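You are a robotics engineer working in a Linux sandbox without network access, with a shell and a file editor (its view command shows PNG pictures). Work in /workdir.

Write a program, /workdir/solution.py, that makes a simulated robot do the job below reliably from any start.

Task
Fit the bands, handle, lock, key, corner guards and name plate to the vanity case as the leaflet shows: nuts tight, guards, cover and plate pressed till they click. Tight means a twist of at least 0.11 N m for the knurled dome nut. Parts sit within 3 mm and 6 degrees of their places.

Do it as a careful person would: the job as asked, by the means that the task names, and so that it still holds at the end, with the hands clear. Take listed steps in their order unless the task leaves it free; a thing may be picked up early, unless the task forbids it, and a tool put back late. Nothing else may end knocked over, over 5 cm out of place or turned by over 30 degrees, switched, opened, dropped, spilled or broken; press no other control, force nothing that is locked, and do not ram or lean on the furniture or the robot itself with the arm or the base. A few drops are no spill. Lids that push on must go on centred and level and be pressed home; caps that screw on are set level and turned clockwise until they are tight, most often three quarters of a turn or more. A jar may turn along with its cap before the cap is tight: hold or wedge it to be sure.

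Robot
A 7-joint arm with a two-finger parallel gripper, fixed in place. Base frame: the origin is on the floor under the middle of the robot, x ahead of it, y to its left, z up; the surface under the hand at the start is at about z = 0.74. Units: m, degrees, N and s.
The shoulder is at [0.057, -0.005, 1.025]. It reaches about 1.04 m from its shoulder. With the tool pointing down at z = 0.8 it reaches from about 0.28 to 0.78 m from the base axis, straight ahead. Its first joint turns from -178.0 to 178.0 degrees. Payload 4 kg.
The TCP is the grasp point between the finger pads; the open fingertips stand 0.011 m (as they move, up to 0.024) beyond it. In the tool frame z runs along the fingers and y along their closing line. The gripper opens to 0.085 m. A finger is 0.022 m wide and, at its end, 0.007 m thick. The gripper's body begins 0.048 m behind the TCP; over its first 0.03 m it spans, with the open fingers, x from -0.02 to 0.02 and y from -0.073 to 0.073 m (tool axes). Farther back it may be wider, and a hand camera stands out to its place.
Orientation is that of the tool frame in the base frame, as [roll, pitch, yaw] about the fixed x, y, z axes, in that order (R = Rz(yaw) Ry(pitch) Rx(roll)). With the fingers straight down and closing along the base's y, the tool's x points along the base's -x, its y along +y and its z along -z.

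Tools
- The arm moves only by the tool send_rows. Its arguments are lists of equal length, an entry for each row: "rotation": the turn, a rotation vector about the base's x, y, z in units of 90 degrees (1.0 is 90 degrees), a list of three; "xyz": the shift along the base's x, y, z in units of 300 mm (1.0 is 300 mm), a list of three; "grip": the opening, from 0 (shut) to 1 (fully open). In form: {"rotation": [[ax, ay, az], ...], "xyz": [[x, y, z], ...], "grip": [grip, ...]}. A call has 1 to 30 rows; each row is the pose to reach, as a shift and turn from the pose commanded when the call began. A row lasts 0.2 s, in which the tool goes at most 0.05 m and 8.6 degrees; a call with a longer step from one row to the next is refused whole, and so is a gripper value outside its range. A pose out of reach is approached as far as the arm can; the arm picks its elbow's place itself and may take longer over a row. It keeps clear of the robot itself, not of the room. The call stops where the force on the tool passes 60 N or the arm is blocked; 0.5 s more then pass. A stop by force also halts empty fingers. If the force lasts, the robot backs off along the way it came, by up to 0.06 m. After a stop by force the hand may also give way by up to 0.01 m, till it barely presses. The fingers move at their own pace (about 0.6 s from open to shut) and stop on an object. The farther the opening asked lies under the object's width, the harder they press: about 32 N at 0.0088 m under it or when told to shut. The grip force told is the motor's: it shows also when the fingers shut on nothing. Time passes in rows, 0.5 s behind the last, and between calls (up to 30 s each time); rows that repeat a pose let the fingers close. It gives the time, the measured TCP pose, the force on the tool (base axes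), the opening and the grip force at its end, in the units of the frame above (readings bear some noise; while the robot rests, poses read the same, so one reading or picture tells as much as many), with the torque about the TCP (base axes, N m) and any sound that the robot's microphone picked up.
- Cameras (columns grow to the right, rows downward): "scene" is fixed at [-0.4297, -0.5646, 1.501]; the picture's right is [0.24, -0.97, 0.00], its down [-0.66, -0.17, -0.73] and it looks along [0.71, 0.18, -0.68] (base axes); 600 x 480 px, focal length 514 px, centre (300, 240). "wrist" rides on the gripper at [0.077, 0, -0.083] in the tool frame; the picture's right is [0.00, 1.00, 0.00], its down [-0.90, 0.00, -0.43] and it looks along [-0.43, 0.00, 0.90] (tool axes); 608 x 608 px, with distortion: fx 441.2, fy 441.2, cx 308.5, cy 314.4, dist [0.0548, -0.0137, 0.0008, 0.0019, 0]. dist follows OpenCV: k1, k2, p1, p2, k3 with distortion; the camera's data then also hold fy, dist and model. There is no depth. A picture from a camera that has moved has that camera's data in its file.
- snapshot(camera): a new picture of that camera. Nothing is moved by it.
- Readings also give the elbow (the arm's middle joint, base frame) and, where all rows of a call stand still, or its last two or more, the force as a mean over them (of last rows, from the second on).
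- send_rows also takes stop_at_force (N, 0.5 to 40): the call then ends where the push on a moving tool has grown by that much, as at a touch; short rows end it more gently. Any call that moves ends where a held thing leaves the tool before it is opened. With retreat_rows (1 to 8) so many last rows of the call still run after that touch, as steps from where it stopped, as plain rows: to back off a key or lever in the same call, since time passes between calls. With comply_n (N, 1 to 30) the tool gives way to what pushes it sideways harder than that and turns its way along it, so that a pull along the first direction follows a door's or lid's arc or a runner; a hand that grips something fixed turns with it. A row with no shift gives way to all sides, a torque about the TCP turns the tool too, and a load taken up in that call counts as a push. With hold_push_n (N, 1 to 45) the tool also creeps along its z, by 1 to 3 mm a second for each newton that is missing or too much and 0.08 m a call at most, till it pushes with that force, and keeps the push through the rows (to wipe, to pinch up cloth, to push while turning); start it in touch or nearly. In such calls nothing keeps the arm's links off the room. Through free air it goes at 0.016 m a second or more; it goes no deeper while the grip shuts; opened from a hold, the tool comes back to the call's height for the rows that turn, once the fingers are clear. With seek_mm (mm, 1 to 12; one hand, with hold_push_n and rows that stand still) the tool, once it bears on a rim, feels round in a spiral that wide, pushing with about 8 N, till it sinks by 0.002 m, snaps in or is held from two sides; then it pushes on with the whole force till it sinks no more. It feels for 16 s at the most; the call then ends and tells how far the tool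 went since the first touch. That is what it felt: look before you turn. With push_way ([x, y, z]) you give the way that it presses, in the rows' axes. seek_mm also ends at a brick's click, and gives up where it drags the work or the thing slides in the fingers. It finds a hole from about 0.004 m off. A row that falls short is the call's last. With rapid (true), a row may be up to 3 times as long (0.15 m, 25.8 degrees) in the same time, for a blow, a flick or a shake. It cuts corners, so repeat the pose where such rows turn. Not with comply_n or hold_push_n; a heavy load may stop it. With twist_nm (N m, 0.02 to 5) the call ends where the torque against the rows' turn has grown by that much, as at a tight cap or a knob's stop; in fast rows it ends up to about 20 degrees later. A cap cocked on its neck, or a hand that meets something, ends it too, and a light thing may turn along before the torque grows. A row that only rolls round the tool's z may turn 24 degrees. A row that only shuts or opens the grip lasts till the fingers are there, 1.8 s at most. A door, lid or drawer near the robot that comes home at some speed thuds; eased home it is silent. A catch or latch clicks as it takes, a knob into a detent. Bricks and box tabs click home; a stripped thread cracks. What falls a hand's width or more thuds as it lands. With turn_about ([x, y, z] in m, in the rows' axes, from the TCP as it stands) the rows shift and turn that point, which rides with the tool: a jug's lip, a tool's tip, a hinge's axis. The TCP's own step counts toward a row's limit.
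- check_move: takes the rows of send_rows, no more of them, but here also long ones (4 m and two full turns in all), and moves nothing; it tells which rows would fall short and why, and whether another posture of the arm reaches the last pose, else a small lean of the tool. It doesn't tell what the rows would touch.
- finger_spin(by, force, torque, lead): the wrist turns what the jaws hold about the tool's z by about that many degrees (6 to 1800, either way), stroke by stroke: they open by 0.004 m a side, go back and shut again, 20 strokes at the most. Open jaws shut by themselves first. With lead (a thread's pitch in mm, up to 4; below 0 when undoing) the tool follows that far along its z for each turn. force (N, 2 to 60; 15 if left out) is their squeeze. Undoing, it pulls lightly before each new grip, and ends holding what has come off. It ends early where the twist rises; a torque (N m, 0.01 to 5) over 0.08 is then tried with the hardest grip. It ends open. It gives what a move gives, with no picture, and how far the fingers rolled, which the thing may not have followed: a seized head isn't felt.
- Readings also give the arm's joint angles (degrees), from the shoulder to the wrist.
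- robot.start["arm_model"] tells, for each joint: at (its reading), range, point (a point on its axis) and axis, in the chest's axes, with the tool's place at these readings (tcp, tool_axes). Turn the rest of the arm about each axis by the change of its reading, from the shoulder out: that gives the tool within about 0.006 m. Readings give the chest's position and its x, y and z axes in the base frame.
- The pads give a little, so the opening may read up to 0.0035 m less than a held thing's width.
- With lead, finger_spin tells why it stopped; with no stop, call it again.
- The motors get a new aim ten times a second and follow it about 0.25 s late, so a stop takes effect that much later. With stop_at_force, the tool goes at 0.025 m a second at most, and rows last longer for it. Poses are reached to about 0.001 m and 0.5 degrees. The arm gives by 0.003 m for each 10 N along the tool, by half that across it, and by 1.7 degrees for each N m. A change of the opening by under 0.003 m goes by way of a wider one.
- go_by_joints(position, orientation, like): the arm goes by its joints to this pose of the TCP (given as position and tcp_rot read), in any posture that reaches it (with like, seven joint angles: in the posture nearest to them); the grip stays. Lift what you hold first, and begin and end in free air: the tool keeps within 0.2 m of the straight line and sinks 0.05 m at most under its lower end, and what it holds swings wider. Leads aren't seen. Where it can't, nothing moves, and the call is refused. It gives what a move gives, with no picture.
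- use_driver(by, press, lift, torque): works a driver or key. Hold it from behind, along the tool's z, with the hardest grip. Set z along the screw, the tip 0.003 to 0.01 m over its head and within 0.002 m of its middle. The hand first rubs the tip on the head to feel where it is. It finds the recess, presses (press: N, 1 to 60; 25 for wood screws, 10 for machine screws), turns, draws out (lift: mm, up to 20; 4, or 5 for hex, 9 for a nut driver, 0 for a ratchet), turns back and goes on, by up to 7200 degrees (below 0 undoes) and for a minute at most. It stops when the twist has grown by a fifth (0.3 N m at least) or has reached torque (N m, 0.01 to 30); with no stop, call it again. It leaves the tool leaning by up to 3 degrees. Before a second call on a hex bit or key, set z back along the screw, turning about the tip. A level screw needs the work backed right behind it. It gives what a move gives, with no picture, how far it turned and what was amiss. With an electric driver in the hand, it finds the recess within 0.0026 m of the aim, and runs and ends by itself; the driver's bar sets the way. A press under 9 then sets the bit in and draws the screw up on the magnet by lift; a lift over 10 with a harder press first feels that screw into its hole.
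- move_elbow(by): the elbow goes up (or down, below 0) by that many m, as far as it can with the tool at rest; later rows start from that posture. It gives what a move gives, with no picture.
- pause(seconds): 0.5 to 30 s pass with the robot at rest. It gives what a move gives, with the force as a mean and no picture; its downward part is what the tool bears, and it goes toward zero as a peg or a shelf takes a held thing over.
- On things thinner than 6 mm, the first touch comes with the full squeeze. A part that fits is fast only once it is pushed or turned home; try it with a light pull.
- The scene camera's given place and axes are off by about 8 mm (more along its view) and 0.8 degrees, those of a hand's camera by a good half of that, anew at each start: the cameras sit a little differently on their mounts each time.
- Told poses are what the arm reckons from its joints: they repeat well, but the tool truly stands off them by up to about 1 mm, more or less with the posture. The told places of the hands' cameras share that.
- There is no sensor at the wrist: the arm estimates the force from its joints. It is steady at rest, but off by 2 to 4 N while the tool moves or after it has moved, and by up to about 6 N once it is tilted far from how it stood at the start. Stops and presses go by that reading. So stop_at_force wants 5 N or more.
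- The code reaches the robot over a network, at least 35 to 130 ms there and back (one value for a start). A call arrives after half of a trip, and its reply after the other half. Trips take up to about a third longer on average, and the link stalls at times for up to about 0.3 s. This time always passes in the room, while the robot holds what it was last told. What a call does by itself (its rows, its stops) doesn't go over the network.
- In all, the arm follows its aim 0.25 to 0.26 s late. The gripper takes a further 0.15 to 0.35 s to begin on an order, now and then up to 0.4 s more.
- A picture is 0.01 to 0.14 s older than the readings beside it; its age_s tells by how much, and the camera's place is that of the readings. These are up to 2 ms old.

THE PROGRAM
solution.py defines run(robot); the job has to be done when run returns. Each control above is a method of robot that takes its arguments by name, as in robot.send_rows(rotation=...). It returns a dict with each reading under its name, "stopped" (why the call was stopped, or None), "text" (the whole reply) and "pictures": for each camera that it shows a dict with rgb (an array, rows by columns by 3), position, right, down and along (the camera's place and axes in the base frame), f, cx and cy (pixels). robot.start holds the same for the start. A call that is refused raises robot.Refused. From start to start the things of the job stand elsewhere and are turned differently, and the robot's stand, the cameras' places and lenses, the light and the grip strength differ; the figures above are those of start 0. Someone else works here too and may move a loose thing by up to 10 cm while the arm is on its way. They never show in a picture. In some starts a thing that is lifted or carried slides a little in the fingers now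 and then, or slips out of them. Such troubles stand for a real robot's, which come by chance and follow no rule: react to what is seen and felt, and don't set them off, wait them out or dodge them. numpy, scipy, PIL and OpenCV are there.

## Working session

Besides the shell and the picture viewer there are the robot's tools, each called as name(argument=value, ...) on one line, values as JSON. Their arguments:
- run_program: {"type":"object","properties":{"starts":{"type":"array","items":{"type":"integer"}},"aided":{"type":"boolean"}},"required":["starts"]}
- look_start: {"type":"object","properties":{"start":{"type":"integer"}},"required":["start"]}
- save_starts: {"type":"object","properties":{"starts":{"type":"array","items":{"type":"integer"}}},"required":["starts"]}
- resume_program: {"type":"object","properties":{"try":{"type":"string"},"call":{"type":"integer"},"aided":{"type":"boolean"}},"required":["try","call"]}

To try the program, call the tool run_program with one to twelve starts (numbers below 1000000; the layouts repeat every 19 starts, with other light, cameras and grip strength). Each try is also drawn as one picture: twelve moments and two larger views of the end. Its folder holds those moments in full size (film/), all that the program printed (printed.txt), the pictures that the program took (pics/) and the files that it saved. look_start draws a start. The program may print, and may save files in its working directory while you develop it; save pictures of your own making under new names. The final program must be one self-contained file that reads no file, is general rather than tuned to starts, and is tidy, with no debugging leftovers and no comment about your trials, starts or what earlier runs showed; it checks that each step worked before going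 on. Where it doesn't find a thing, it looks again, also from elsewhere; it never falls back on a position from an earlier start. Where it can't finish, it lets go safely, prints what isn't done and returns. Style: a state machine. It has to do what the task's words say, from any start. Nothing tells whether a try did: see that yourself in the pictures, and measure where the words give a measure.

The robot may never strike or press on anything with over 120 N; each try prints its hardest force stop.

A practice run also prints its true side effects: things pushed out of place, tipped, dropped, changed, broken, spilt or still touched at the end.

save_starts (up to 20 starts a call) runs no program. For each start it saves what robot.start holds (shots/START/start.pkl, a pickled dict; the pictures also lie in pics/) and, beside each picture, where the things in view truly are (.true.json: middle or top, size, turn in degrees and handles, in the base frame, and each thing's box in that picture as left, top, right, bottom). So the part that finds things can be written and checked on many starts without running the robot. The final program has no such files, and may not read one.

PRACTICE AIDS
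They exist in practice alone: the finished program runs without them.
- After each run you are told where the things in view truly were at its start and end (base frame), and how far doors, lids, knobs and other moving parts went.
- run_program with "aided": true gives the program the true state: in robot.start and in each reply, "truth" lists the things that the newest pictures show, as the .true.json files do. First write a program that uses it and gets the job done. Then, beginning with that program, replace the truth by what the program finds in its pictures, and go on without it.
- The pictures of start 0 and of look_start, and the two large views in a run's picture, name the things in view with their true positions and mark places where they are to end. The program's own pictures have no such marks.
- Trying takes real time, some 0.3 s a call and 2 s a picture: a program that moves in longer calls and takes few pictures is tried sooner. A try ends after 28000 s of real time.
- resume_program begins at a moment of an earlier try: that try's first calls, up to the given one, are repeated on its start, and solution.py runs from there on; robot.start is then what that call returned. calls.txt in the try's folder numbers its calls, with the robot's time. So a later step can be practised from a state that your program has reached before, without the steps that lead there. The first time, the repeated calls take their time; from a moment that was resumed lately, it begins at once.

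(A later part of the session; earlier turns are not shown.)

```bash
cd /workdir && grep -n "def twist" -A32 src/e_arm.py; grep -n "def screw" -A110 src/h_job.py
```

```text
271:    def twist(self, degrees, torque):
272-        """Turn a nut clockwise with the hardest grip; tell if the twist has risen to the torque."""
273-        self.note(self.robot.finger_spin(by=degrees, force=60, torque=torque, lead=THREAD_PITCH))
274-        self.asked = self.opening
275-        return "twist" in self.stopped
276-
277-    def jump(self, T):
278-        """Swing the joints to a pose."""
279-        q = joints_for(T, FULL_SPAN)
280-        try:
281-            self.aim_age = 10
282-            self.note(self.robot.go_by_joints(
283-                position=T[:3, 3].tolist(), like=q.tolist(),
284-                orientation=Rotation.from_matrix(T[:3, :3]).as_euler("xyz", degrees=True).tolist()), T)
285-        except self.robot.Refused:
286-            self.follow(swing(self.joints, q)[1:])
287-        if self.stopped:
288-            raise Setback(self.stopped)
289-
290-    def _short_way(self, A, B, room, margin=10):
291-        """Whether the joints can follow the straight way between two poses, and nothing is in it."""
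292-        path = straight(A, B)
293-        joints = [joints_for(T, FULL_SPAN) for T in path[1:]]
294-        if any(q is None for q in joints) or np.abs(np.diff(joints, axis=0)).max(initial=0) > 25:
295-            return False
296-        return room.passable(path, self.opening, self.load, margin)
297-
298-    def _in_free_air(self, T, room):
299-        return room.clearance(T, self.opening, self.load) > 40
300-
301-    def _free_swing(self, q0, q1, room, margin=40):
302-        return room.passable(swing(q0, q1), self.opening, self.load, margin)
303-
559:    def screw(self):
560-        """Start the nut on its thread and run it down, with some strokes to spare."""
561-        arm = self.arm
562-        if self.held is not None:
563-            arm.push(4, STROKE)
564-            self.let_go()
565-            self.slack = NUT_TRAVEL
566-        self.straddle(self.slack)
567-        for height in np.arange(self.slack, -THREAD_PITCH / 4, -THREAD_PITCH * 3 * STROKE / 360):
568-            if not arm.ratchet(self.over_nut(max(height, 0)), 3, STROKE, NUT_WIDTH + LET_GO):
569-                break
570-            getattr(self, "probe", int)()  #DBG
571-        arm.grip(NUT_WIDTH + LET_GO)
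572-        arm.line(moved(arm.aim, 0.035 * UP), step=0.012)
573-        return State.TIGHTEN
574-
575-    def tighten(self):
576-        """Tighten the nut while the fingertips press the bridge down; the stack then springs back against it.
577-
578-        Without that, a weak grip slips on the nut before it is tight.
579-        """
580-        arm = self.arm
581-        self.straddle(0)
582-        levels = []
583-        for _ in range(3):
584-            arm.push(5)
585-            arm.grip(0)
586-            levels.append(arm.push(8, STROKE)[2, 3])
587-            arm.grip(NUT_WIDTH + LET_GO)
588-            arm.follow([self.over_nut(2) @ turn("z", a) for a in np.linspace(STROKE, 0, 7)], tied=True)
589-            getattr(self, "probe", int)()  #DBG
590-        self.on_bridge = np.median(levels)
591-        return State.GAUGE
592-
593-    def gauge(self):
594-        """Try the nut with a twist, and feel its height over the bridge.
595-
596-        Where the fingers slip short of that twist, the nut has to have squeezed the stack or to go no farther.
597-        """
598-        arm, part = self.arm, self.part
599-        arm.follow([self.over_nut(0)], tied=True)
600-        tight = arm.twist(STROKE - 8, TIGHT)
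601-        arm.grip(NUT_WIDTH + LET_GO)
602-        arm.line(self.over_nut(2))
603-        arm.line(self.over_nut(30), step=0.012)
604-        arm.grip(0)
605-        arm.feel(self.over_nut(8), 5, 0.003)
606-        before, self.slack = self.slack, (arm.push(5)[2, 3] - self.on_bridge) / MM - NUT_HEIGHT
607-        dbg("nut rest", self.slack, tight, (self.on_bridge - self.over_nut(0)[2, 3]) / MM)  #DBG
608-        arm.line(self.over_nut(35), step=0.012)
609-        arm.grip(NUT_WIDTH + LET_GO)
610-        part.pose = self.table.case.pose @ part.place @ shift(z=max(self.slack, 0) * MM)
611-        stalled = before - self.slack < 0.25
612-        if self.slack < -1.3 or stalled and self.slack > 1:
613-            raise Setback("the nut has not taken the thread")
614-        return State.VERIFY if stalled or self.slack < (0.35 if tight else -0.15) else State.SCREW
615-
616-    def verify(self):
617-        part, table = self.part, self.table
618-        table.loose.remove(part)
619-        try:
620-            for count in (2, 3) if part.kind is KEY else (0, 2):
621-                corners = apply(part.pose, part.shape.corners)
622-                views = self.look_at(corners, 0.18 + 0.6 * part.shape.radius, count) or [self.look()]
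623-                self.see_case(views, part)
624-                found = self.see_fitted(part, views)
625-                distance, angle = part.kind.misfit(found.pose, table.case.pose @ part.place)
626-                if found.score > 0.5 and distance < TOLERANCE[0] - 0.5 * MM and angle < TOLERANCE[1] - 1:
627-                    break
628-            else:
629-                raise Setback(f"the {part.kind.name} does not sit in its place")
630-        except Setback:
631-            table.loose.append(part)
632-            raise
633-        part.pose = inv(table.case.pose) @ found.pose
634-        table.fitted.append(part)
635-        self.todo = [step for step in self.todo if step is not self.step]
636-        self.setbacks = 0
637-        return State.CHOOSE
638-
639-    def review(self):
640-        """See that all parts are still in their places; the handle and the key are free to have moved."""
641-        table = self.table
642-        views = self.look_at(apply(table.case.pose, CASE.corners), 0.27, 3)
643-        self.see_case(views)
644-        self.reviews += 1
645-        for part in table.fitted:
646-            found = self.see_fitted(part, views)
647-            off = inv(table.case.pose @ part.place) @ found.pose
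648-            if part.kind is HANDLE and abs(off[0, 3]) > 1.5 * MM and found.score > 0.5 and self.reviews < 3:
649-                self.part, part.pose = part, part.place @ off
650-                return State.CENTRE
651-            askew = gap(off, np.eye(4))[1] > TOLERANCE[1] - 1
652-            if part.kind is KEY and (askew or found.score < 0.4) and self.reviews < 3:
653-                part.pose = part.place @ off
654-                self.reopen(part)
655-                return State.VERIFY
656-        return State.FINISH
657-
658-    def centre(self):
659-        """Slide the handle back to the middle of its saddles."""
660-        arm, part, table = self.arm, self.part, self.table
661-        at, goal = table.case.pose @ part.pose, table.case.pose @ part.place
662-        grasp = self.grasp = best_grasp(part.kind, [(at, 0.0)], [(goal, 0.0)], table.room(part))
663-        if grasp.goal is None:
664-            raise Setback("there is no way to take the handle")
665-        arm.grip(grasp.opening)
666-        arm.travel(at @ grasp.tool @ shift(z=-0.035), table.room())
667-        if not arm.feel(at @ grasp.tool, 8, 0.004):
668-            arm.grip(grasp.pinch.width - 10)
669-            arm.feel(moved(arm.aim, -(inv(goal) @ at)[0, 3] * goal[:3, 0]), 6, 0.001)
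```

run_program(starts=[39,42,43,44,45,46,48,49,51,52,55,56])

```text
start 39: the program ran to its end; ended at 2051 s after 949 calls; force stops 0; side effects: none; picture: runs/037_start39/film.png
truly, at the start (base frame, m): red vanity case middle [0.451, -0.451, 0.794], turned -135.0 degrees; tan leather band middle [0.699, -0.07, 0.76], turned -131.0 degrees; tan leather band middle [0.659, -0.115, 0.76], turned -131.0 degrees; tan leather handle middle [0.294, -0.24, 0.764], turned -20.0 degrees; brass handle bridge middle [0.765, -0.309, 0.755], turned 67.0 degrees; brass handle bridge middle [0.531, -0.127, 0.756], turned -114.0 degrees; steel lock barrel middle [0.005, -0.735, 0.75], turned -77.0 degrees; small case key middle [0.07, -0.621, 0.767], turned -135.0 degrees; steel handle saddle middle [0.765, -0.201, 0.762], turned -131.0 degrees; steel handle saddle middle [0.801, -0.159, 0.762], turned -131.0 degrees; brass corner guard middle [0.21, -0.417, 0.749], turned -165.0 degrees; brass corner guard middle [0.189, -0.544, 0.758], turned 123.0 degrees; knurled dome nut middle [0.252, -0.382, 0.748], turned -157.0 degrees; knurled dome nut middle [0.354, -0.809, 0.748], turned 77.0 degrees; knurled dome nut middle [-0.051, -0.627, 0.748], turned 147.0 degrees; knurled dome nut middle [0.064, -0.584, 0.757], turned 48.0 degrees
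truly, at the end (base frame, m): red vanity case middle [0.451, -0.449, 0.794], turned -135.0 degrees; tan leather band middle [0.5, -0.399, 0.827], turned -135.0 degrees; tan leather band middle [0.401, -0.497, 0.827], turned -135.0 degrees; tan leather handle middle [0.451, -0.448, 0.856], turned 44.0 degrees; brass handle bridge middle [0.501, -0.4, 0.843], turned -136.0 degrees; brass handle bridge middle [0.401, -0.499, 0.843], turned 44.0 degrees; steel lock barrel middle [0.411, -0.409, 0.835], turned 45.0 degrees; small case key middle [0.411, -0.408, 0.853], turned 45.0 degrees; steel handle saddle middle [0.501, -0.4, 0.833], turned -136.0 degrees; steel handle saddle middle [0.4, -0.498, 0.833], turned -135.0 degrees; brass corner guard middle [0.599, -0.403, 0.823], turned -45.0 degrees; brass corner guard middle [0.404, -0.597, 0.823], turned -135.0 degrees; knurled dome nut middle [0.381, -0.478, 0.849], turned 53.0 degrees; knurled dome nut middle [0.52, -0.419, 0.849], turned 71.0 degrees; knurled dome nut middle [0.481, -0.379, 0.849], turned -6.0 degrees; knurled dome nut middle [0.421, -0.518, 0.849], turned -24.0 degrees

start 42: the program ran to its end; ended at 1986 s after 920 calls; force stops 0; side effects: none; picture: runs/037_start42/film.png
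truly, at the start (base frame, m): red vanity case middle [0.428, -0.512, 0.794], turned -129.0 degrees; tan leather band middle [0.626, -0.059, 0.76], turned -136.0 degrees; tan leather band middle [0.583, -0.101, 0.76], turned -136.0 degrees; tan leather handle middle [0.674, -0.267, 0.774], turned -34.0 degrees; brass handle bridge middle [0.32, -0.186, 0.746], turned 169.0 degrees; brass handle bridge middle [0.434, -0.283, 0.746], turned 72.0 degrees; steel lock barrel middle [0.056, -0.838, 0.75], turned -78.0 degrees; small case key middle [0.025, -0.662, 0.767], turned -132.0 degrees; steel handle saddle middle [0.682, -0.195, 0.762], turned -136.0 degrees; steel handle saddle middle [0.721, -0.156, 0.762], turned -136.0 degrees; brass corner guard middle [0.266, -0.715, 0.749], turned 163.0 degrees; brass corner guard middle [0.215, -0.356, 0.749], turned -109.0 degrees; knurled dome nut middle [0.127, -0.69, 0.757], turned 130.0 degrees; knurled dome nut middle [0.191, -0.457, 0.748], turned -27.0 degrees; knurled dome nut middle [0.257, -0.415, 0.748], turned 140.0 degrees; name plate middle [0.151, -0.621, 0.761], turned -132.0 degrees
truly, at the end (base frame, m): red vanity case middle [0.428, -0.51, 0.794], turned -129.0 degrees; tan leather band middle [0.472, -0.455, 0.827], turned -129.0 degrees; tan leather band middle [0.384, -0.563, 0.827], turned -129.0 degrees; tan leather handle middle [0.429, -0.51, 0.856], turned 51.0 degrees; brass handle bridge middle [0.384, -0.564, 0.843], turned -129.0 degrees; brass handle bridge middle [0.472, -0.456, 0.843], turned -129.0 degrees; steel lock barrel middle [0.385, -0.475, 0.835], turned -129.0 degrees; small case key middle [0.384, -0.474, 0.853], turned 51.0 degrees; steel handle saddle middle [0.384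, -0.564, 0.833], turned -129.0 degrees; steel handle saddle middle [0.473, -0.456, 0.833], turned -129.0 degrees; brass corner guard middle [0.285, -0.571, 0.823], turned 141.0 degrees; brass corner guard middle [0.571, -0.449, 0.823], turned -39.0 degrees; knurled dome nut middle [0.494, -0.473, 0.849], turned 49.0 degrees; knurled dome nut middle [0.406, -0.582, 0.849], turned 17.0 degrees; knurled dome nut middle [0.362, -0.547, 0.849], turned 135.0 degrees; knurled dome nut middle [0.45, -0.438, 0.849], turned -11.0 degrees

start 43: the program ran to its end; ended at 1990 s after 919 calls; force stops 0; side effects: none; picture: runs/037_start43/film.png
truly, at the start (base frame, m): red vanity case middle [0.338, -0.342, 0.794], turned -52.0 degrees; tan leather band middle [0.73, -0.026, 0.76], turned -132.0 degrees; tan leather band middle [0.689, -0.07, 0.76], turned -132.0 degrees; tan leather handle middle [0.56, -0.191, 0.775], turned 88.0 degrees; brass handle bridge middle [0.583, -0.327, 0.746], turned -57.0 degrees; brass handle bridge middle [0.751, 0.038, 0.751], turned -19.0 degrees; steel lock barrel middle [-0.039, -0.59, 0.75], turned -42.0 degrees; small case key middle [0.105, -0.586, 0.767], turned -135.0 degrees; steel handle saddle middle [0.793, -0.159, 0.762], turned -132.0 degrees; steel handle saddle middle [0.83, -0.118, 0.762], turned -132.0 degrees; brass corner guard middle [0.03, -0.429, 0.749], turned 31.0 degrees; brass corner guard middle [0.058, -0.649, 0.749], turned 180.0 degrees; knurled dome nut middle [0.171, -0.674, 0.757], turned 141.0 degrees; knurled dome nut middle [0.403, -0.627, 0.748], turned 68.0 degrees; knurled dome nut middle [0.191, -0.645, 0.757], turned -140.0 degrees; knurled dome nut middle [-0.02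, -0.467, 0.748], turned -90.0 degrees
truly, at the end (base frame, m): red vanity case middle [0.336, -0.341, 0.794], turned -52.0 degrees; tan leather band middle [0.294, -0.286, 0.827], turned 128.0 degrees; tan leather band middle [0.379, -0.396, 0.827], turned 128.0 degrees; tan leather handle middle [0.336, -0.341, 0.856], turned -52.0 degrees; brass handle bridge middle [0.294, -0.286, 0.843], turned -52.0 degrees; brass handle bridge middle [0.38, -0.397, 0.843], turned -52.0 degrees; steel lock barrel middle [0.292, -0.376, 0.835], turned -52.0 degrees; small case key middle [0.292, -0.376, 0.853], turned -52.0 degrees; steel handle saddle middle [0.294, -0.286, 0.833], turned 128.0 degrees; steel handle saddle middle [0.379, -0.397, 0.833], turned 128.0 degrees; brass corner guard middle [0.195, -0.277, 0.823], turned 128.0 degrees; brass corner guard middle [0.31, -0.188, 0.823], turned 38.0 degrees; knurled dome nut middle [0.401, -0.38, 0.849], turned -119.0 degrees; knurled dome nut middle [0.316, -0.269, 0.849], turned 63.0 degrees; knurled dome nut middle [0.357, -0.414, 0.849], turned -28.0 degrees; knurled dome nut middle [0.271, -0.303, 0.849], turned 5.0 degrees

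start 44: the program ran to its end; ended at 2437 s after 1260 calls; force stops 0; side effects: none; picture: runs/037_start44/film.png
truly, at the start (base frame, m): red vanity case middle [0.36, -0.283, 0.794], turned -91.0 degrees; tan leather band middle [0.631, 0.012, 0.76], turned -135.0 degrees; tan leather band middle [0.589, -0.03, 0.76], turned -135.0 degrees; tan leather handle middle [0.524, -0.092, 0.782], turned -45.0 degrees; brass handle bridge middle [0.537, -0.48, 0.746], turned 150.0 degrees; brass handle bridge middle [0.791, -0.018, 0.746], turned 161.0 degrees; steel lock barrel middle [0.26, -0.474, 0.759], turned -99.0 degrees; small case key middle [0.105, -0.586, 0.767], turned -135.0 degrees; steel handle saddle middle [0.689, -0.123, 0.762], turned -135.0 degrees; steel handle saddle middle [0.728, -0.084, 0.762], turned -135.0 degrees; brass corner guard middle [0.475, -0.45, 0.749], turned 176.0 degrees; brass corner guard middle [0.05, -0.588, 0.758], turned 29.0 degrees; knurled dome nut middle [0.433, -0.62, 0.748], turned -32.0 degrees; knurled dome nut middle [0.122, -0.317, 0.748], turned -44.0 degrees; knurled dome nut middle [0.046, -0.719, 0.748], turned -128.0 degrees; knurled dome nut middle [0.373, -0.801, 0.748], turned 101.0 degrees
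truly, at the end (base frame, m): red vanity case middle [0.356, -0.28, 0.794], turned -90.0 degrees; tan leather band middle [0.357, -0.21, 0.827], turned -90.0 degrees; tan leather band middle [0.356, -0.35, 0.827], turned -90.0 degrees; tan leather handle middle [0.356, -0.28, 0.856], turned -90.0 degrees; brass handle bridge middle [0.357, -0.211, 0.843], turned 90.0 degrees; brass handle bridge middle [0.356, -0.35, 0.843], turned 90.0 degrees; steel lock barrel middle [0.3, -0.28, 0.835], turned -90.0 degrees; small case key middle [0.301, -0.28, 0.853], turned -90.0 degrees; steel handle saddle middle [0.357, -0.211, 0.833], turned -90.0 degrees; steel handle saddle middle [0.356, -0.351, 0.833], turned -90.0 degrees; brass corner guard middle [0.285, -0.143, 0.823], turned 89.0 degrees; brass corner guard middle [0.428, -0.418, 0.823], turned -90.0 degrees; knurled dome nut middle [0.385, -0.211, 0.849], turned -110.0 degrees; knurled dome nut middle [0.384, -0.351, 0.849], turned -93.0 degrees; knurled dome nut middle [0.329, -0.21, 0.849], turned 170.0 degrees; knurled dome nut middle [0.328, -0.35, 0.849], turned 128.0 degrees

start 45: the program ran to its end; ended at 2486 s after 1145 calls; force stops 0; side effects: none; picture: runs/037_start45/film.png
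truly, at the start (base frame, m): red vanity case middle [0.487, -0.486, 0.794], turned -135.0 degrees; tan leather band middle [0.628, -0.03, 0.76], turned -125.0 degrees; tan leather band middle [0.594, -0.079, 0.76], turned -125.0 degrees; tan leather handle middle [0.617, -0.291, 0.77], turned 140.0 degrees; brass handle bridge middle [0.462, -0.159, 0.762], turned -145.0 degrees; brass handle bridge middle [0.725, -0.22, 0.759], turned 66.0 degrees; steel lock barrel middle [0.136, -0.686, 0.759], turned 99.0 degrees; small case key middle [0.105, -0.657, 0.767], turned -135.0 degrees; steel handle saddle middle [0.708, -0.153, 0.762], turned -125.0 degrees; steel handle saddle middle [0.739, -0.108, 0.762], turned -125.0 degrees; brass corner guard middle [0.331, -0.356, 0.749], turned -44.0 degrees; brass corner guard middle [0.07, -0.761, 0.749], turned 6.0 degrees; knurled dome nut middle [0.224, -0.343, 0.748], turned 90.0 degrees; knurled dome nut middle [0.058, -0.581, 0.757], turned 149.0 degrees; knurled dome nut middle [-0.086, -0.627, 0.748], turned 156.0 degrees; knurled dome nut middle [0.008, -0.51, 0.748], turned 178.0 degrees
truly, at the end (base frame, m): red vanity case middle [0.486, -0.485, 0.794], turned -135.0 degrees; tan leather band middle [0.436, -0.534, 0.827], turned -135.0 degrees; tan leather band middle [0.537, -0.436, 0.827], turned -135.0 degrees; tan leather handle middle [0.486, -0.485, 0.856], turned -135.0 degrees; brass handle bridge middle [0.536, -0.436, 0.843], turned -135.0 degrees; brass handle bridge middle [0.437, -0.534, 0.843], turned 45.0 degrees; steel lock barrel middle [0.447, -0.445, 0.835], turned -135.0 degrees; small case key middle [0.447, -0.446, 0.853], turned 45.0 degrees; steel handle saddle middle [0.536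, -0.436, 0.833], turned -135.0 degrees; steel handle saddle middle [0.437, -0.535, 0.833], turned -135.0 degrees; brass corner guard middle [0.337, -0.531, 0.823], turned 135.0 degrees; brass corner guard middle [0.635, -0.44, 0.823], turned -46.0 degrees; knurled dome nut middle [0.516, -0.416, 0.849], turned -84.0 degrees; knurled dome nut middle [0.555, -0.456, 0.849], turned 90.0 degrees; knurled dome nut middle [0.456, -0.555, 0.849], turned -39.0 degrees; knurled dome nut middle [0.417, -0.515, 0.849], turned -7.0 degrees

start 46: the program ran to its end; ended at 3720 s after 1690 calls; force stops 0; side effects: none; picture: runs/037_start46/film.png
truly, at the start (base frame, m): red vanity case middle [0.381, -0.451, 0.794], turned -135.0 degrees; tan leather band middle [0.548, 0.01, 0.76], turned -138.0 degrees; tan leather band middle [0.503, -0.03, 0.76], turned -138.0 degrees; tan leather handle middle [0.204, -0.217, 0.764], turned -138.0 degrees; brass handle bridge middle [0.321, -0.219, 0.746], turned -66.0 degrees; brass handle bridge middle [0.39, 0.01, 0.753], turned -15.0 degrees; steel lock barrel middle [0.019, -0.54, 0.759], turned 91.0 degrees; small case key middle [-0.001, -0.621, 0.767], turned -135.0 degrees; steel handle saddle middle [0.597, -0.128, 0.762], turned -138.0 degrees; steel handle saddle middle [0.638, -0.092, 0.762], turned -138.0 degrees; brass corner guard middle [0.268, -0.358, 0.749], turned -141.0 degrees; brass corner guard middle [0.165, -0.472, 0.749], turned -9.0 degrees; knurled dome nut middle [0.252, -0.68, 0.748], turned -180.0 degrees; knurled dome nut middle [0.115, -0.4, 0.748], turned 42.0 degrees; knurled dome nut middle [0.284, -0.625, 0.748], turned -153.0 degrees; knurled dome nut middle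 [-0.111, -0.609, 0.748], turned 137.0 degrees
truly, at the end (base frame, m): red vanity case middle [0.381, -0.444, 0.794], turned -135.0 degrees; tan leather band middle [0.332, -0.493, 0.827], turned -135.0 degrees; tan leather band middle [0.431, -0.395, 0.827], turned -136.0 degrees; tan leather handle middle [0.385, -0.441, 0.856], turned 45.0 degrees; brass handle bridge middle [0.332, -0.493, 0.843], turned -135.0 degrees; brass handle bridge middle [0.529, -0.324, 0.746], turned -61.0 degrees; steel lock barrel middle [0.019, -0.54, 0.759], turned 91.0 degrees; small case key middle [-0.001, -0.621, 0.767], turned -135.0 degrees; steel handle saddle middle [0.431, -0.395, 0.833], turned -136.0 degrees; steel handle saddle middle [0.332, -0.493, 0.833], turned -135.0 degrees; brass corner guard middle [0.233, -0.491, 0.823], turned 135.0 degrees; brass corner guard middle [0.426, -0.296, 0.823], turned 46.0 degrees; knurled dome nut middle [0.252, -0.68, 0.748], turned -180.0 degrees; knurled dome nut middle [0.41, -0.375, 0.849], turned 90.0 degrees; knurled dome nut middle [0.284, -0.625, 0.748], turned -153.0 degrees; knurled dome nut middle [-0.111, -0.609, 0.748], turned 137.0 degrees
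Giving up: the nut has not taken the thread.
Not done: nut, nut, nut, nut, lock barrel, name plate, lock cover, key

start 48: the program ran to its end; ended at 2061 s after 955 calls; force stops 0; side effects: none; picture: runs/037_start48/film.png
truly, at the start (base frame, m): red vanity case middle [0.416, -0.416, 0.794], turned -135.0 degrees; tan leather band middle [0.602, 0.013, 0.76], turned -123.0 degrees; tan leather band middle [0.569, -0.037, 0.76], turned -123.0 degrees; tan leather handle middle [0.419, -0.062, 0.752], turned 40.0 degrees; brass handle bridge middle [0.591, -0.216, 0.764], turned 173.0 degrees; brass handle bridge middle [0.266, -0.172, 0.746], turned -134.0 degrees; steel lock barrel middle [0.289, -0.362, 0.75], turned -144.0 degrees; small case key middle [0.042, -0.58, 0.767], turned -132.0 degrees; steel handle saddle middle [0.686, -0.107, 0.762], turned -123.0 degrees; steel handle saddle middle [0.716, -0.061, 0.762], turned -123.0 degrees; brass corner guard middle [0.193, -0.161, 0.749], turned -117.0 degrees; brass corner guard middle [0.315, -0.551, 0.756], turned 82.0 degrees; knurled dome nut middle [0.204, -0.466, 0.757], turned -70.0 degrees; knurled dome nut middle [-0.001, -0.419, 0.757], turned 136.0 degrees; knurled dome nut middle [0.004, -0.702, 0.748], turned 61.0 degrees; knurled dome nut middle [0.286, -0.709, 0.748], turned -46.0 degrees
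truly, at the end (base frame, m): red vanity case middle [0.415, -0.414, 0.794], turned -135.0 degrees; tan leather band middle [0.466, -0.365, 0.827], turned -135.0 degrees; tan leather band middle [0.366, -0.462, 0.827], turned -136.0 degrees; tan leather handle middle [0.415, -0.415, 0.856], turned -135.0 degrees; brass handle bridge middle [0.366, -0.463, 0.843], turned 44.0 degrees; brass handle bridge middle [0.465, -0.365, 0.843], turned 45.0 degrees; steel lock barrel middle [0.376, -0.374, 0.835], turned -136.0 degrees; small case key middle [0.377, -0.374, 0.853], turned -136.0 degrees; steel handle saddle middle [0.465, -0.365, 0.833], turned -135.0 degrees; steel handle saddle middle [0.366, -0.463, 0.833], turned -135.0 degrees; brass corner guard middle [0.368, -0.562, 0.823], turned -136.0 degrees; brass corner guard middle [0.267, -0.459, 0.823], turned 135.0 degrees; knurled dome nut middle [0.385, -0.483, 0.849], turned -68.0 degrees; knurled dome nut middle [0.485, -0.385, 0.849], turned 29.0 degrees; knurled dome nut middle [0.446, -0.345, 0.849], turned -115.0 degrees; knurled dome nut middle [0.346, -0.443, 0.849], turned 11.0 degrees

start 49: the program ran to its end; ended at 1866 s after 875 calls; force stops 0; side effects: none; picture: runs/037_start49/film.png
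truly, at the start (base frame, m): red vanity case middle [0.416, -0.416, 0.794], turned -135.0 degrees; tan leather band middle [0.559, 0.003, 0.76], turned -134.0 degrees; tan leather band middle [0.517, -0.041, 0.76], turned -134.0 degrees; tan leather handle middle [0.515, -0.162, 0.782], turned 134.0 degrees; brass handle bridge middle [0.692, -0.003, 0.746], turned 150.0 degrees; brass handle bridge middle [0.361, -0.116, 0.753], turned 20.0 degrees; steel lock barrel middle [0.284, -0.725, 0.75], turned 155.0 degrees; small case key middle [0.033, -0.586, 0.767], turned -135.0 degrees; steel handle saddle middle [0.618, -0.132, 0.762], turned -134.0 degrees; steel handle saddle middle [0.656, -0.092, 0.762], turned -134.0 degrees; brass corner guard middle [0.29, -0.239, 0.749], turned 138.0 degrees; brass corner guard middle [0.101, -0.465, 0.758], turned 50.0 degrees; knurled dome nut middle [0.234, -0.333, 0.748], turned -74.0 degrees; knurled dome nut middle [0.307, -0.347, 0.748], turned -108.0 degrees; knurled dome nut middle [0.192, -0.39, 0.748], turned 167.0 degrees; knurled dome nut middle [0.315, -0.636, 0.748], turned 147.0 degrees
truly, at the end (base frame, m): red vanity case middle [0.416, -0.414, 0.794], turned -135.0 degrees; tan leather band middle [0.466, -0.365, 0.827], turned -135.0 degrees; tan leather band middle [0.367, -0.463, 0.827], turned -135.0 degrees; tan leather handle middle [0.417, -0.413, 0.856], turned -135.0 degrees; brass handle bridge middle [0.466, -0.365, 0.843], turned -135.0 degrees; brass handle bridge middle [0.367, -0.464, 0.843], turned -135.0 degrees; steel lock barrel middle [0.377, -0.375, 0.835], turned -135.0 degrees; small case key middle [0.377, -0.376, 0.853], turned -135.0 degrees; steel handle saddle middle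 [0.367, -0.464, 0.833], turned -135.0 degrees; steel handle saddle middle [0.466, -0.365, 0.833], turned -135.0 degrees; brass corner guard middle [0.463, -0.266, 0.823], turned 45.0 degrees; brass corner guard middle [0.565, -0.369, 0.823], turned -45.0 degrees; knurled dome nut middle [0.446, -0.345, 0.849], turned 144.0 degrees; knurled dome nut middle [0.386, -0.484, 0.849], turned 105.0 degrees; knurled dome nut middle [0.347, -0.444, 0.849], turned -6.0 degrees; knurled dome nut middle [0.486, -0.385, 0.849], turned -120.0 degrees

start 51: the program ran to its end; ended at 2030 s after 955 calls; force stops 0; side effects: none; picture: runs/037_start51/film.png
truly, at the start (base frame, m): red vanity case middle [0.421, -0.373, 0.794], turned -58.0 degrees; tan leather band middle [0.618, -0.009, 0.76], turned -144.0 degrees; tan leather band middle [0.57, -0.044, 0.76], turned -144.0 degrees; tan leather handle middle [0.728, -0.257, 0.764], turned 45.0 degrees; brass handle bridge middle [0.802, -0.037, 0.746], turned 170.0 degrees; brass handle bridge middle [0.452, -0.174, 0.746], turned -139.0 degrees; steel lock barrel middle [0.153, -0.306, 0.75], turned -61.0 degrees; small case key middle [0.105, -0.593, 0.767], turned -136.0 degrees; steel handle saddle middle [0.654, -0.151, 0.762], turned -144.0 degrees; steel handle saddle middle [0.699, -0.118, 0.762], turned -144.0 degrees; brass corner guard middle [0.299, -0.428, 0.755], turned 36.0 degrees; brass corner guard middle [0.32, -0.617, 0.753], turned -90.0 degrees; knurled dome nut middle [0.195, -0.695, 0.757], turned 175.0 degrees; knurled dome nut middle [0.47, -0.711, 0.748], turned 13.0 degrees; knurled dome nut middle [0.32, -0.797, 0.748], turned 129.0 degrees; knurled dome nut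 middle [0.438, -0.749, 0.748], turned -15.0 degrees
truly, at the end (base frame, m): red vanity case middle [0.42, -0.373, 0.794], turned -58.0 degrees; tan leather band middle [0.384, -0.314, 0.827], turned 122.0 degrees; tan leather band middle [0.457, -0.432, 0.827], turned 122.0 degrees; tan leather handle middle [0.42, -0.375, 0.856], turned -58.0 degrees; brass handle bridge middle [0.458, -0.433, 0.843], turned 121.0 degrees; brass handle bridge middle [0.383, -0.314, 0.843], turned 122.0 degrees; steel lock barrel middle [0.372, -0.404, 0.835], turned -58.0 degrees; small case key middle [0.372, -0.404, 0.853], turned -57.0 degrees; steel handle saddle middle [0.458, -0.433, 0.833], turned -58.0 degrees; steel handle saddle middle [0.382, -0.315, 0.833], turned 122.0 degrees; brass corner guard middle [0.555, -0.451, 0.823], turned -58.0 degrees; brass corner guard middle [0.432, -0.528, 0.823], turned -148.0 degrees; knurled dome nut middle [0.481, -0.418, 0.849], turned 85.0 degrees; knurled dome nut middle [0.434, -0.448, 0.849], turned -38.0 degrees; knurled dome nut middle [0.359, -0.329, 0.849], turned -16.0 degrees; knurled dome nut middle [0.406, -0.299, 0.849], turned -80.0 degrees

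start 52: the program ran to its end; ended at 2309 s after 1052 calls; force stops 0; side effects: none; picture: runs/037_start52/film.png
truly, at the start (base frame, m): red vanity case middle [0.522, -0.38, 0.794], turned -135.0 degrees; tan leather band middle [0.688, 0.021, 0.76], turned -136.0 degrees; tan leather band middle [0.645, -0.021, 0.76], turned -136.0 degrees; tan leather handle middle [0.411, -0.182, 0.764], turned 123.0 degrees; brass handle bridge middle [0.859, -0.037, 0.746], turned -108.0 degrees; brass handle bridge middle [0.774, -0.244, 0.751], turned 29.0 degrees; steel lock barrel middle [0.346, -0.261, 0.75], turned -139.0 degrees; small case key middle [0.141, -0.55, 0.767], turned -135.0 degrees; steel handle saddle middle [0.743, -0.114, 0.762], turned -136.0 degrees; steel handle saddle middle [0.782, -0.076, 0.762], turned -136.0 degrees; brass corner guard middle [0.417, -0.297, 0.749], turned 134.0 degrees; brass corner guard middle [-0.022, -0.482, 0.749], turned 166.0 degrees; knurled dome nut middle [0.139, -0.467, 0.757], turned -154.0 degrees; knurled dome nut middle [0.071, -0.598, 0.748], turned -174.0 degrees; knurled dome nut middle [0.085, -0.367, 0.748], turned 47.0 degrees; knurled dome nut middle [0.272, -0.233, 0.748], turned 162.0 degrees
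truly, at the end (base frame, m): red vanity case middle [0.52, -0.379, 0.794], turned -136.0 degrees; tan leather band middle [0.57, -0.33, 0.827], turned -136.0 degrees; tan leather band middle [0.47, -0.429, 0.827], turned -136.0 degrees; tan leather handle middle [0.52, -0.379, 0.856], turned -136.0 degrees; brass handle bridge middle [0.471, -0.429, 0.843], turned -136.0 degrees; brass handle bridge middle [0.57, -0.33, 0.843], turned 45.0 degrees; steel lock barrel middle [0.481, -0.339, 0.835], turned 44.0 degrees; small case key middle [0.481, -0.34, 0.853], turned 44.0 degrees; steel handle saddle middle [0.47, -0.428, 0.833], turned -136.0 degrees; steel handle saddle middle [0.57, -0.329, 0.833], turned -136.0 degrees; brass corner guard middle [0.568, -0.231, 0.823], turned 46.0 degrees; brass corner guard middle [0.473, -0.527, 0.823], turned -136.0 degrees; knurled dome nut middle [0.451, -0.408, 0.849], turned 63.0 degrees; knurled dome nut middle [0.49, -0.448, 0.849], turned 22.0 degrees; knurled dome nut middle [0.551, -0.31, 0.849], turned -38.0 degrees; knurled dome nut middle [0.59, -0.35, 0.849], turned 10.0 degrees

start 55: the program ran to its end; ended at 2288 s after 1083 calls; force stops 0; side effects: none; picture: runs/037_start55/film.png
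truly, at the start (base frame, m): red vanity case middle [0.551, -0.003, 0.794], turned 15.0 degrees; tan leather band middle [0.416, 0.368, 0.76], turned -90.0 degrees; tan leather band middle [0.416, 0.308, 0.76], turned -90.0 degrees; tan leather handle middle [0.322, 0.148, 0.77], turned 79.0 degrees; brass handle bridge middle [0.657, 0.239, 0.746], turned -155.0 degrees; brass handle bridge middle [0.462, 0.45, 0.746], turned -61.0 degrees; steel lock barrel middle [0.485, -0.159, 0.75], turned 110.0 degrees; small case key middle [0.439, -0.44, 0.767], turned -90.0 degrees; steel handle saddle middle [0.552, 0.313, 0.762], turned -90.0 degrees; steel handle saddle middle [0.552, 0.368, 0.762], turned -90.0 degrees; brass corner guard middle [0.458, -0.4, 0.758], turned 4.0 degrees; brass corner guard middle [0.609, -0.525, 0.749], turned 149.0 degrees; knurled dome nut middle [0.537, -0.589, 0.748], turned 149.0 degrees; knurled dome nut middle [0.38, -0.158, 0.748], turned 73.0 degrees; knurled dome nut middle [0.531, -0.191, 0.748], turned 109.0 degrees; knurled dome nut middle [0.636, -0.15, 0.748], turned -1.0 degrees
truly, at the end (base frame, m): red vanity case middle [0.55, -0.005, 0.794], turned 15.0 degrees; tan leather band middle [0.617, 0.013, 0.827], turned -165.0 degrees; tan leather band middle [0.482, -0.022, 0.827], turned -165.0 degrees; tan leather handle middle [0.55, -0.005, 0.856], turned 14.0 degrees; brass handle bridge middle [0.482, -0.022, 0.843], turned -166.0 degrees; brass handle bridge middle [0.617, 0.013, 0.843], turned -165.0 degrees; steel lock barrel middle [0.564, -0.06, 0.835], turned -165.0 degrees; small case key middle [0.564, -0.059, 0.853], turned 15.0 degrees; steel handle saddle middle [0.618, 0.012, 0.833], turned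 -165.0 degrees; steel handle saddle middle [0.482, -0.023, 0.833], turned -165.0 degrees; brass corner guard middle [0.701, -0.04, 0.823], turned -75.0 degrees; brass corner guard middle [0.399, 0.03, 0.823], turned 105.0 degrees; knurled dome nut middle [0.625, -0.014, 0.849], turned 93.0 degrees; knurled dome nut middle [0.61, 0.04, 0.849], turned -3.0 degrees; knurled dome nut middle [0.489, -0.05, 0.849], turned -9.0 degrees; knurled dome nut middle [0.475, 0.004, 0.849], turned -179.0 degrees

start 56: the program ran to its end; ended at 1626 s after 929 calls; force stops 0; side effects: none; picture: runs/037_start56/film.png
truly, at the start (base frame, m): red vanity case middle [0.405, -0.322, 0.794], turned 34.0 degrees; tan leather band middle [0.581, 0.067, 0.76], turned -134.0 degrees; tan leather band middle [0.54, 0.024, 0.76], turned -134.0 degrees; tan leather handle middle [0.413, -0.019, 0.769], turned 125.0 degrees; brass handle bridge middle [0.693, 0.077, 0.746], turned 13.0 degrees; brass handle bridge middle [0.602, -0.126, 0.764], turned -134.0 degrees; steel lock barrel middle [0.337, -0.55, 0.75], turned 179.0 degrees; small case key middle [0.07, -0.551, 0.767], turned -135.0 degrees; steel handle saddle middle [0.641, -0.067, 0.762], turned -134.0 degrees; steel handle saddle middle [0.679, -0.028, 0.762], turned -134.0 degrees; brass corner guard middle [0.246, -0.391, 0.755], turned 121.0 degrees; brass corner guard middle [0.075, -0.661, 0.749], turned 126.0 degrees; knurled dome nut middle [0.185, -0.661, 0.757], turned -75.0 degrees; knurled dome nut middle [0.342, -0.615, 0.748], turned -103.0 degrees; knurled dome nut middle [0.151, -0.294, 0.748], turned 93.0 degrees; knurled dome nut middle [0.477, -0.498, 0.748], turned 139.0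 degrees
truly, at the end (base frame, m): red vanity case middle [0.399, -0.321, 0.794], turned 32.0 degrees; tan leather band middle [0.458, -0.285, 0.827], turned -148.0 degrees; tan leather band middle [0.34, -0.358, 0.827], turned -148.0 degrees; tan leather handle middle [0.398, -0.322, 0.856], turned 32.0 degrees; brass handle bridge middle [0.34, -0.357, 0.843], turned 31.0 degrees; brass handle bridge middle [0.458, -0.284, 0.843], turned -148.0 degrees; steel lock barrel middle [0.337, -0.55, 0.75], turned 179.0 degrees; small case key middle [0.07, -0.551, 0.767], turned -135.0 degrees; steel handle saddle middle [0.34, -0.359, 0.833], turned -148.0 degrees; steel handle saddle middle [0.458, -0.284, 0.833], turned -148.0 degrees; brass corner guard middle [0.554, -0.309, 0.823], turned -58.0 degrees; brass corner guard middle [0.477, -0.187, 0.823], turned 32.0 degrees; knurled dome nut middle [0.185, -0.661, 0.757], turned -75.0 degrees; knurled dome nut middle [0.355, -0.382, 0.849], turned 168.0 degrees; knurled dome nut middle [0.151, -0.294, 0.748], turned 93.0 degrees; knurled dome nut middle [0.477, -0.498, 0.748], turned 139.0 degrees
Giving up: the nut has not taken the thread.
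Not done: nut, nut, nut, nut, lock barrel, name plate, lock cover, key
```

```bash
cd /workdir && cp -r src src_037 && cat dev/sum.sh && dev/sum.sh 037 'SETBACK|pop|crack' 130 | head -120
```

```text
#!/bin/bash
# sum.sh RUN [pattern]
for d in /workdir/runs/$1_start*; do echo "--- $(basename $d) $(tail -1 $d/log.txt)"; grep -E "${2:-SETBACK|SLID|SOUGHT|PUSHED|PRESSED|Trace|Error|thud|crack|REFUSED}" $d/log.txt | sed -e 's/   \. .*heard=/heard=/' | cut -c1-${3:-130}; done
--- 037_start39 948 2051s cpu 243.917 mem (290 2387)
45 111s SETBACK PICK corner guard the corner guard is not in the fingers
877 1943s heard=pop
--- 037_start42 919 1986s cpu 196.947 mem (283 2018)
455 881s SETBACK PICK nut the nut has been moved
681 1466s SETBACK INSPECT nut the nut is not where it was
813 1816s SETBACK INSERT lock barrel the lock barrel does not go in
--- 037_start43 919 1990s cpu 205.863 mem (256 1626)
93 191s SETBACK PICK corner guard the corner guard is not in the fingers
--- 037_start44 1259 2437s cpu 230.253 mem (258 2825)
847 1819s SETBACK GAUGE nut the nut has not taken the thread
860 1834s SETBACK PICK nut the fingers have met something
914 1914s SETBACK GAUGE nut the nut has not taken the thread
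968 1992s SETBACK GAUGE nut the nut has not taken the thread
1020 2070s SETBACK GAUGE nut the nut has not taken the thread
1072 2150s SETBACK GAUGE nut the nut has not taken the thread
1204 2352s heard=pop
--- 037_start45 1145 2486s cpu 363.473 mem (286 3187)
96 198s SETBACK ALIGN corner guard the part has slipped out of the fingers
169 378s SETBACK SET_ASIDE corner guard the part has slipped out of the fingers
361 733s SETBACK PICK saddle the saddle is not in the fingers
441 875s SETBACK ALIGN bridge the part has slipped out of the fingers
485 954s SETBACK SET_ASIDE bridge the part has slipped out of the fingers
1053 2326s SETBACK PICK lock cover the lock cover is not in the fingers
--- 037_start46 1690 3720s cpu 254.669 mem (275 3402)
127 242s SETBACK SET_ASIDE corner guard the part has slipped out of the fingers
329 603s SETBACK ALIGN bridge the part has slipped out of the fingers
402 726s SETBACK ALIGN bridge the part has slipped out of the fingers
601 1234s SETBACK GAUGE nut the nut has not taken the thread
719 1494s SETBACK GAUGE nut the nut has not taken the thread
839 1760s SETBACK GAUGE nut the nut has not taken the thread
963 2046s SETBACK GAUGE nut the nut has not taken the thread
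1083 2321s SETBACK GAUGE nut the nut has not taken the thread
1207 2608s SETBACK GAUGE nut the nut has not taken the thread
1327 2884s SETBACK GAUGE nut the nut has not taken the thread
1447 3166s SETBACK GAUGE nut the nut has not taken the thread
1569 3440s SETBACK GAUGE nut the nut has not taken the thread
1689 3719s SETBACK GAUGE nut the nut has not taken the thread
--- 037_start48 955 2061s cpu 204.928 mem (254 1806)
77 164s heard=pop
--- 037_start49 875 1866s cpu 221.231 mem (281 1459)
424 844s SETBACK INSPECT nut the nut is not where it was
--- 037_start51 954 2030s cpu 234.305 mem (276 2207)
239 430s SETBACK INSPECT saddle the saddle is not where it was
--- 037_start52 1052 2308s cpu 251.564 mem (295 2986)
310 585s SETBACK VERIFY handle the handle does not sit in its place
528 1075s SETBACK SET_ASIDE nut the part has slipped out of the fingers
598 1220s SETBACK ALIGN nut the part has slipped out of the fingers
619 1252s SETBACK PICK nut the part has slipped out of the fingers
--- 037_start55 1083 2288s cpu 274.323 mem (302 2582)
49 118s SETBACK ALIGN corner guard the part has slipped out of the fingers
110 252s heard=pop
569 1195s SETBACK PICK nut the nut has been moved
701 1517s SETBACK INSPECT nut the nut is not where it was
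926 1994s SETBACK VERIFY key the key does not sit in its place
938 2015s SETBACK PICK key the fingers have missed the key
955 2045s SETBACK PICK key the fingers have missed the key
997 2127s SETBACK VERIFY key the key does not sit in its place
1002 2133s SETBACK DRAG key there is no way to get at the key
1007 2142s SETBACK INSPECT key the key is not where it was
1034 2197s SETBACK SET_ASIDE key the part has slipped out of the fingers
--- 037_start56 929 1626s cpu 208.924 mem (268 1248)
442 864s SETBACK GAUGE nut the nut has not taken the thread
496 948s SETBACK GAUGE nut the nut has not taken the thread
550 1029s SETBACK GAUGE nut the nut has not taken the thread
604 1110s SETBACK GAUGE nut the nut has not taken the thread
658 1192s SETBACK GAUGE nut the nut has not taken the thread
712 1277s SETBACK GAUGE nut the nut has not taken the thread
766 1366s SETBACK GAUGE nut the nut has not taken the thread
820 1450s SETBACK GAUGE nut the nut has not taken the thread
874 1535s SETBACK GAUGE nut the nut has not taken the thread
928 1625s SETBACK GAUGE nut the nut has not taken the thread
```

```bash
cd /workdir && for s in 39 42 43 44 45 46 48 49 51 52 55 56; do echo "== $s: $(grep -h 'nut rest' runs/037_start$s/log.txt runs/037_start$s/*/log.txt 2>/dev/null | sed 's/.*nut rest//' | tr '\n' '|' | cut -c1-330)"; done
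```

```text
== 39:  -0.200 True -2.896| -0.200 True -3.076| -0.500 False -2.684| -0.300 True -2.969|
== 42:  -0.400 True -3.214| -0.400 True -3.072| -0.400 True -3.368| -0.400 True -3.048|
== 43:  -0.500 True -2.439| -0.400 True -2.458| -0.200 True -2.475| -0.300 True -2.528|
== 44:  -0.600 True -2.797| -0.900 True -2.730| -0.600 True -2.987| -1.400 True -2.123| -2.200 True -1.126| -2.900 True -0.908| -1.300 True -2.418| -2.000 True -1.300| -1.100 False -1.926|
== 45:  -0.300 True -3.119| -0.200 True -2.788| -0.200 True -2.809| -0.300 True -2.735|
== 46:  3.600 False -6.526| 3.700 False -6.796| 3.300 False -6.832| 3.600 True -6.644| 3.400 False -6.645| 3.400 False -6.554| 3.500 True -6.667| 3.500 False -7.072| 3.400 False -6.425| 3.600 True -6.267| 3.500 True -6.416| 3.300 False -6.817| 3.400 False -6.931| 3.300 False -6.540| 3.500 True -6.590| 3.500 True -6.022| 3.500 False -7.
== 48:  -0.300 False -3.177| -0.300 True -3.009| -0.500 True -3.109| -0.200 True -3.258|
== 49:  -0.300 True -3.364| -0.200 False -3.593| -0.300 True -3.521| -0.300 True -3.341|
== 51:  -0.100 True -2.421| 0.100 True -2.425| -0.100 True -2.390| -0.300 True -1.982|
== 52:  -0.400 True -2.437| -0.200 True -2.509| -0.400 True -2.714| -0.200 True -2.370|
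== 55:  -0.400 True -4.007| -0.600 True -4.420| -0.500 True -4.093| -0.600 True -4.380|
== 56:  -3.000 True 0.043| -3.000 False -0.039| -3.500 True 0.333| -1.400 True -1.698| -1.300 True -1.698| -1.900 True -1.134| -2.100 True -0.658| -2.800 True -0.210| -2.900 True -0.277| -2.300 True -0.663|
```

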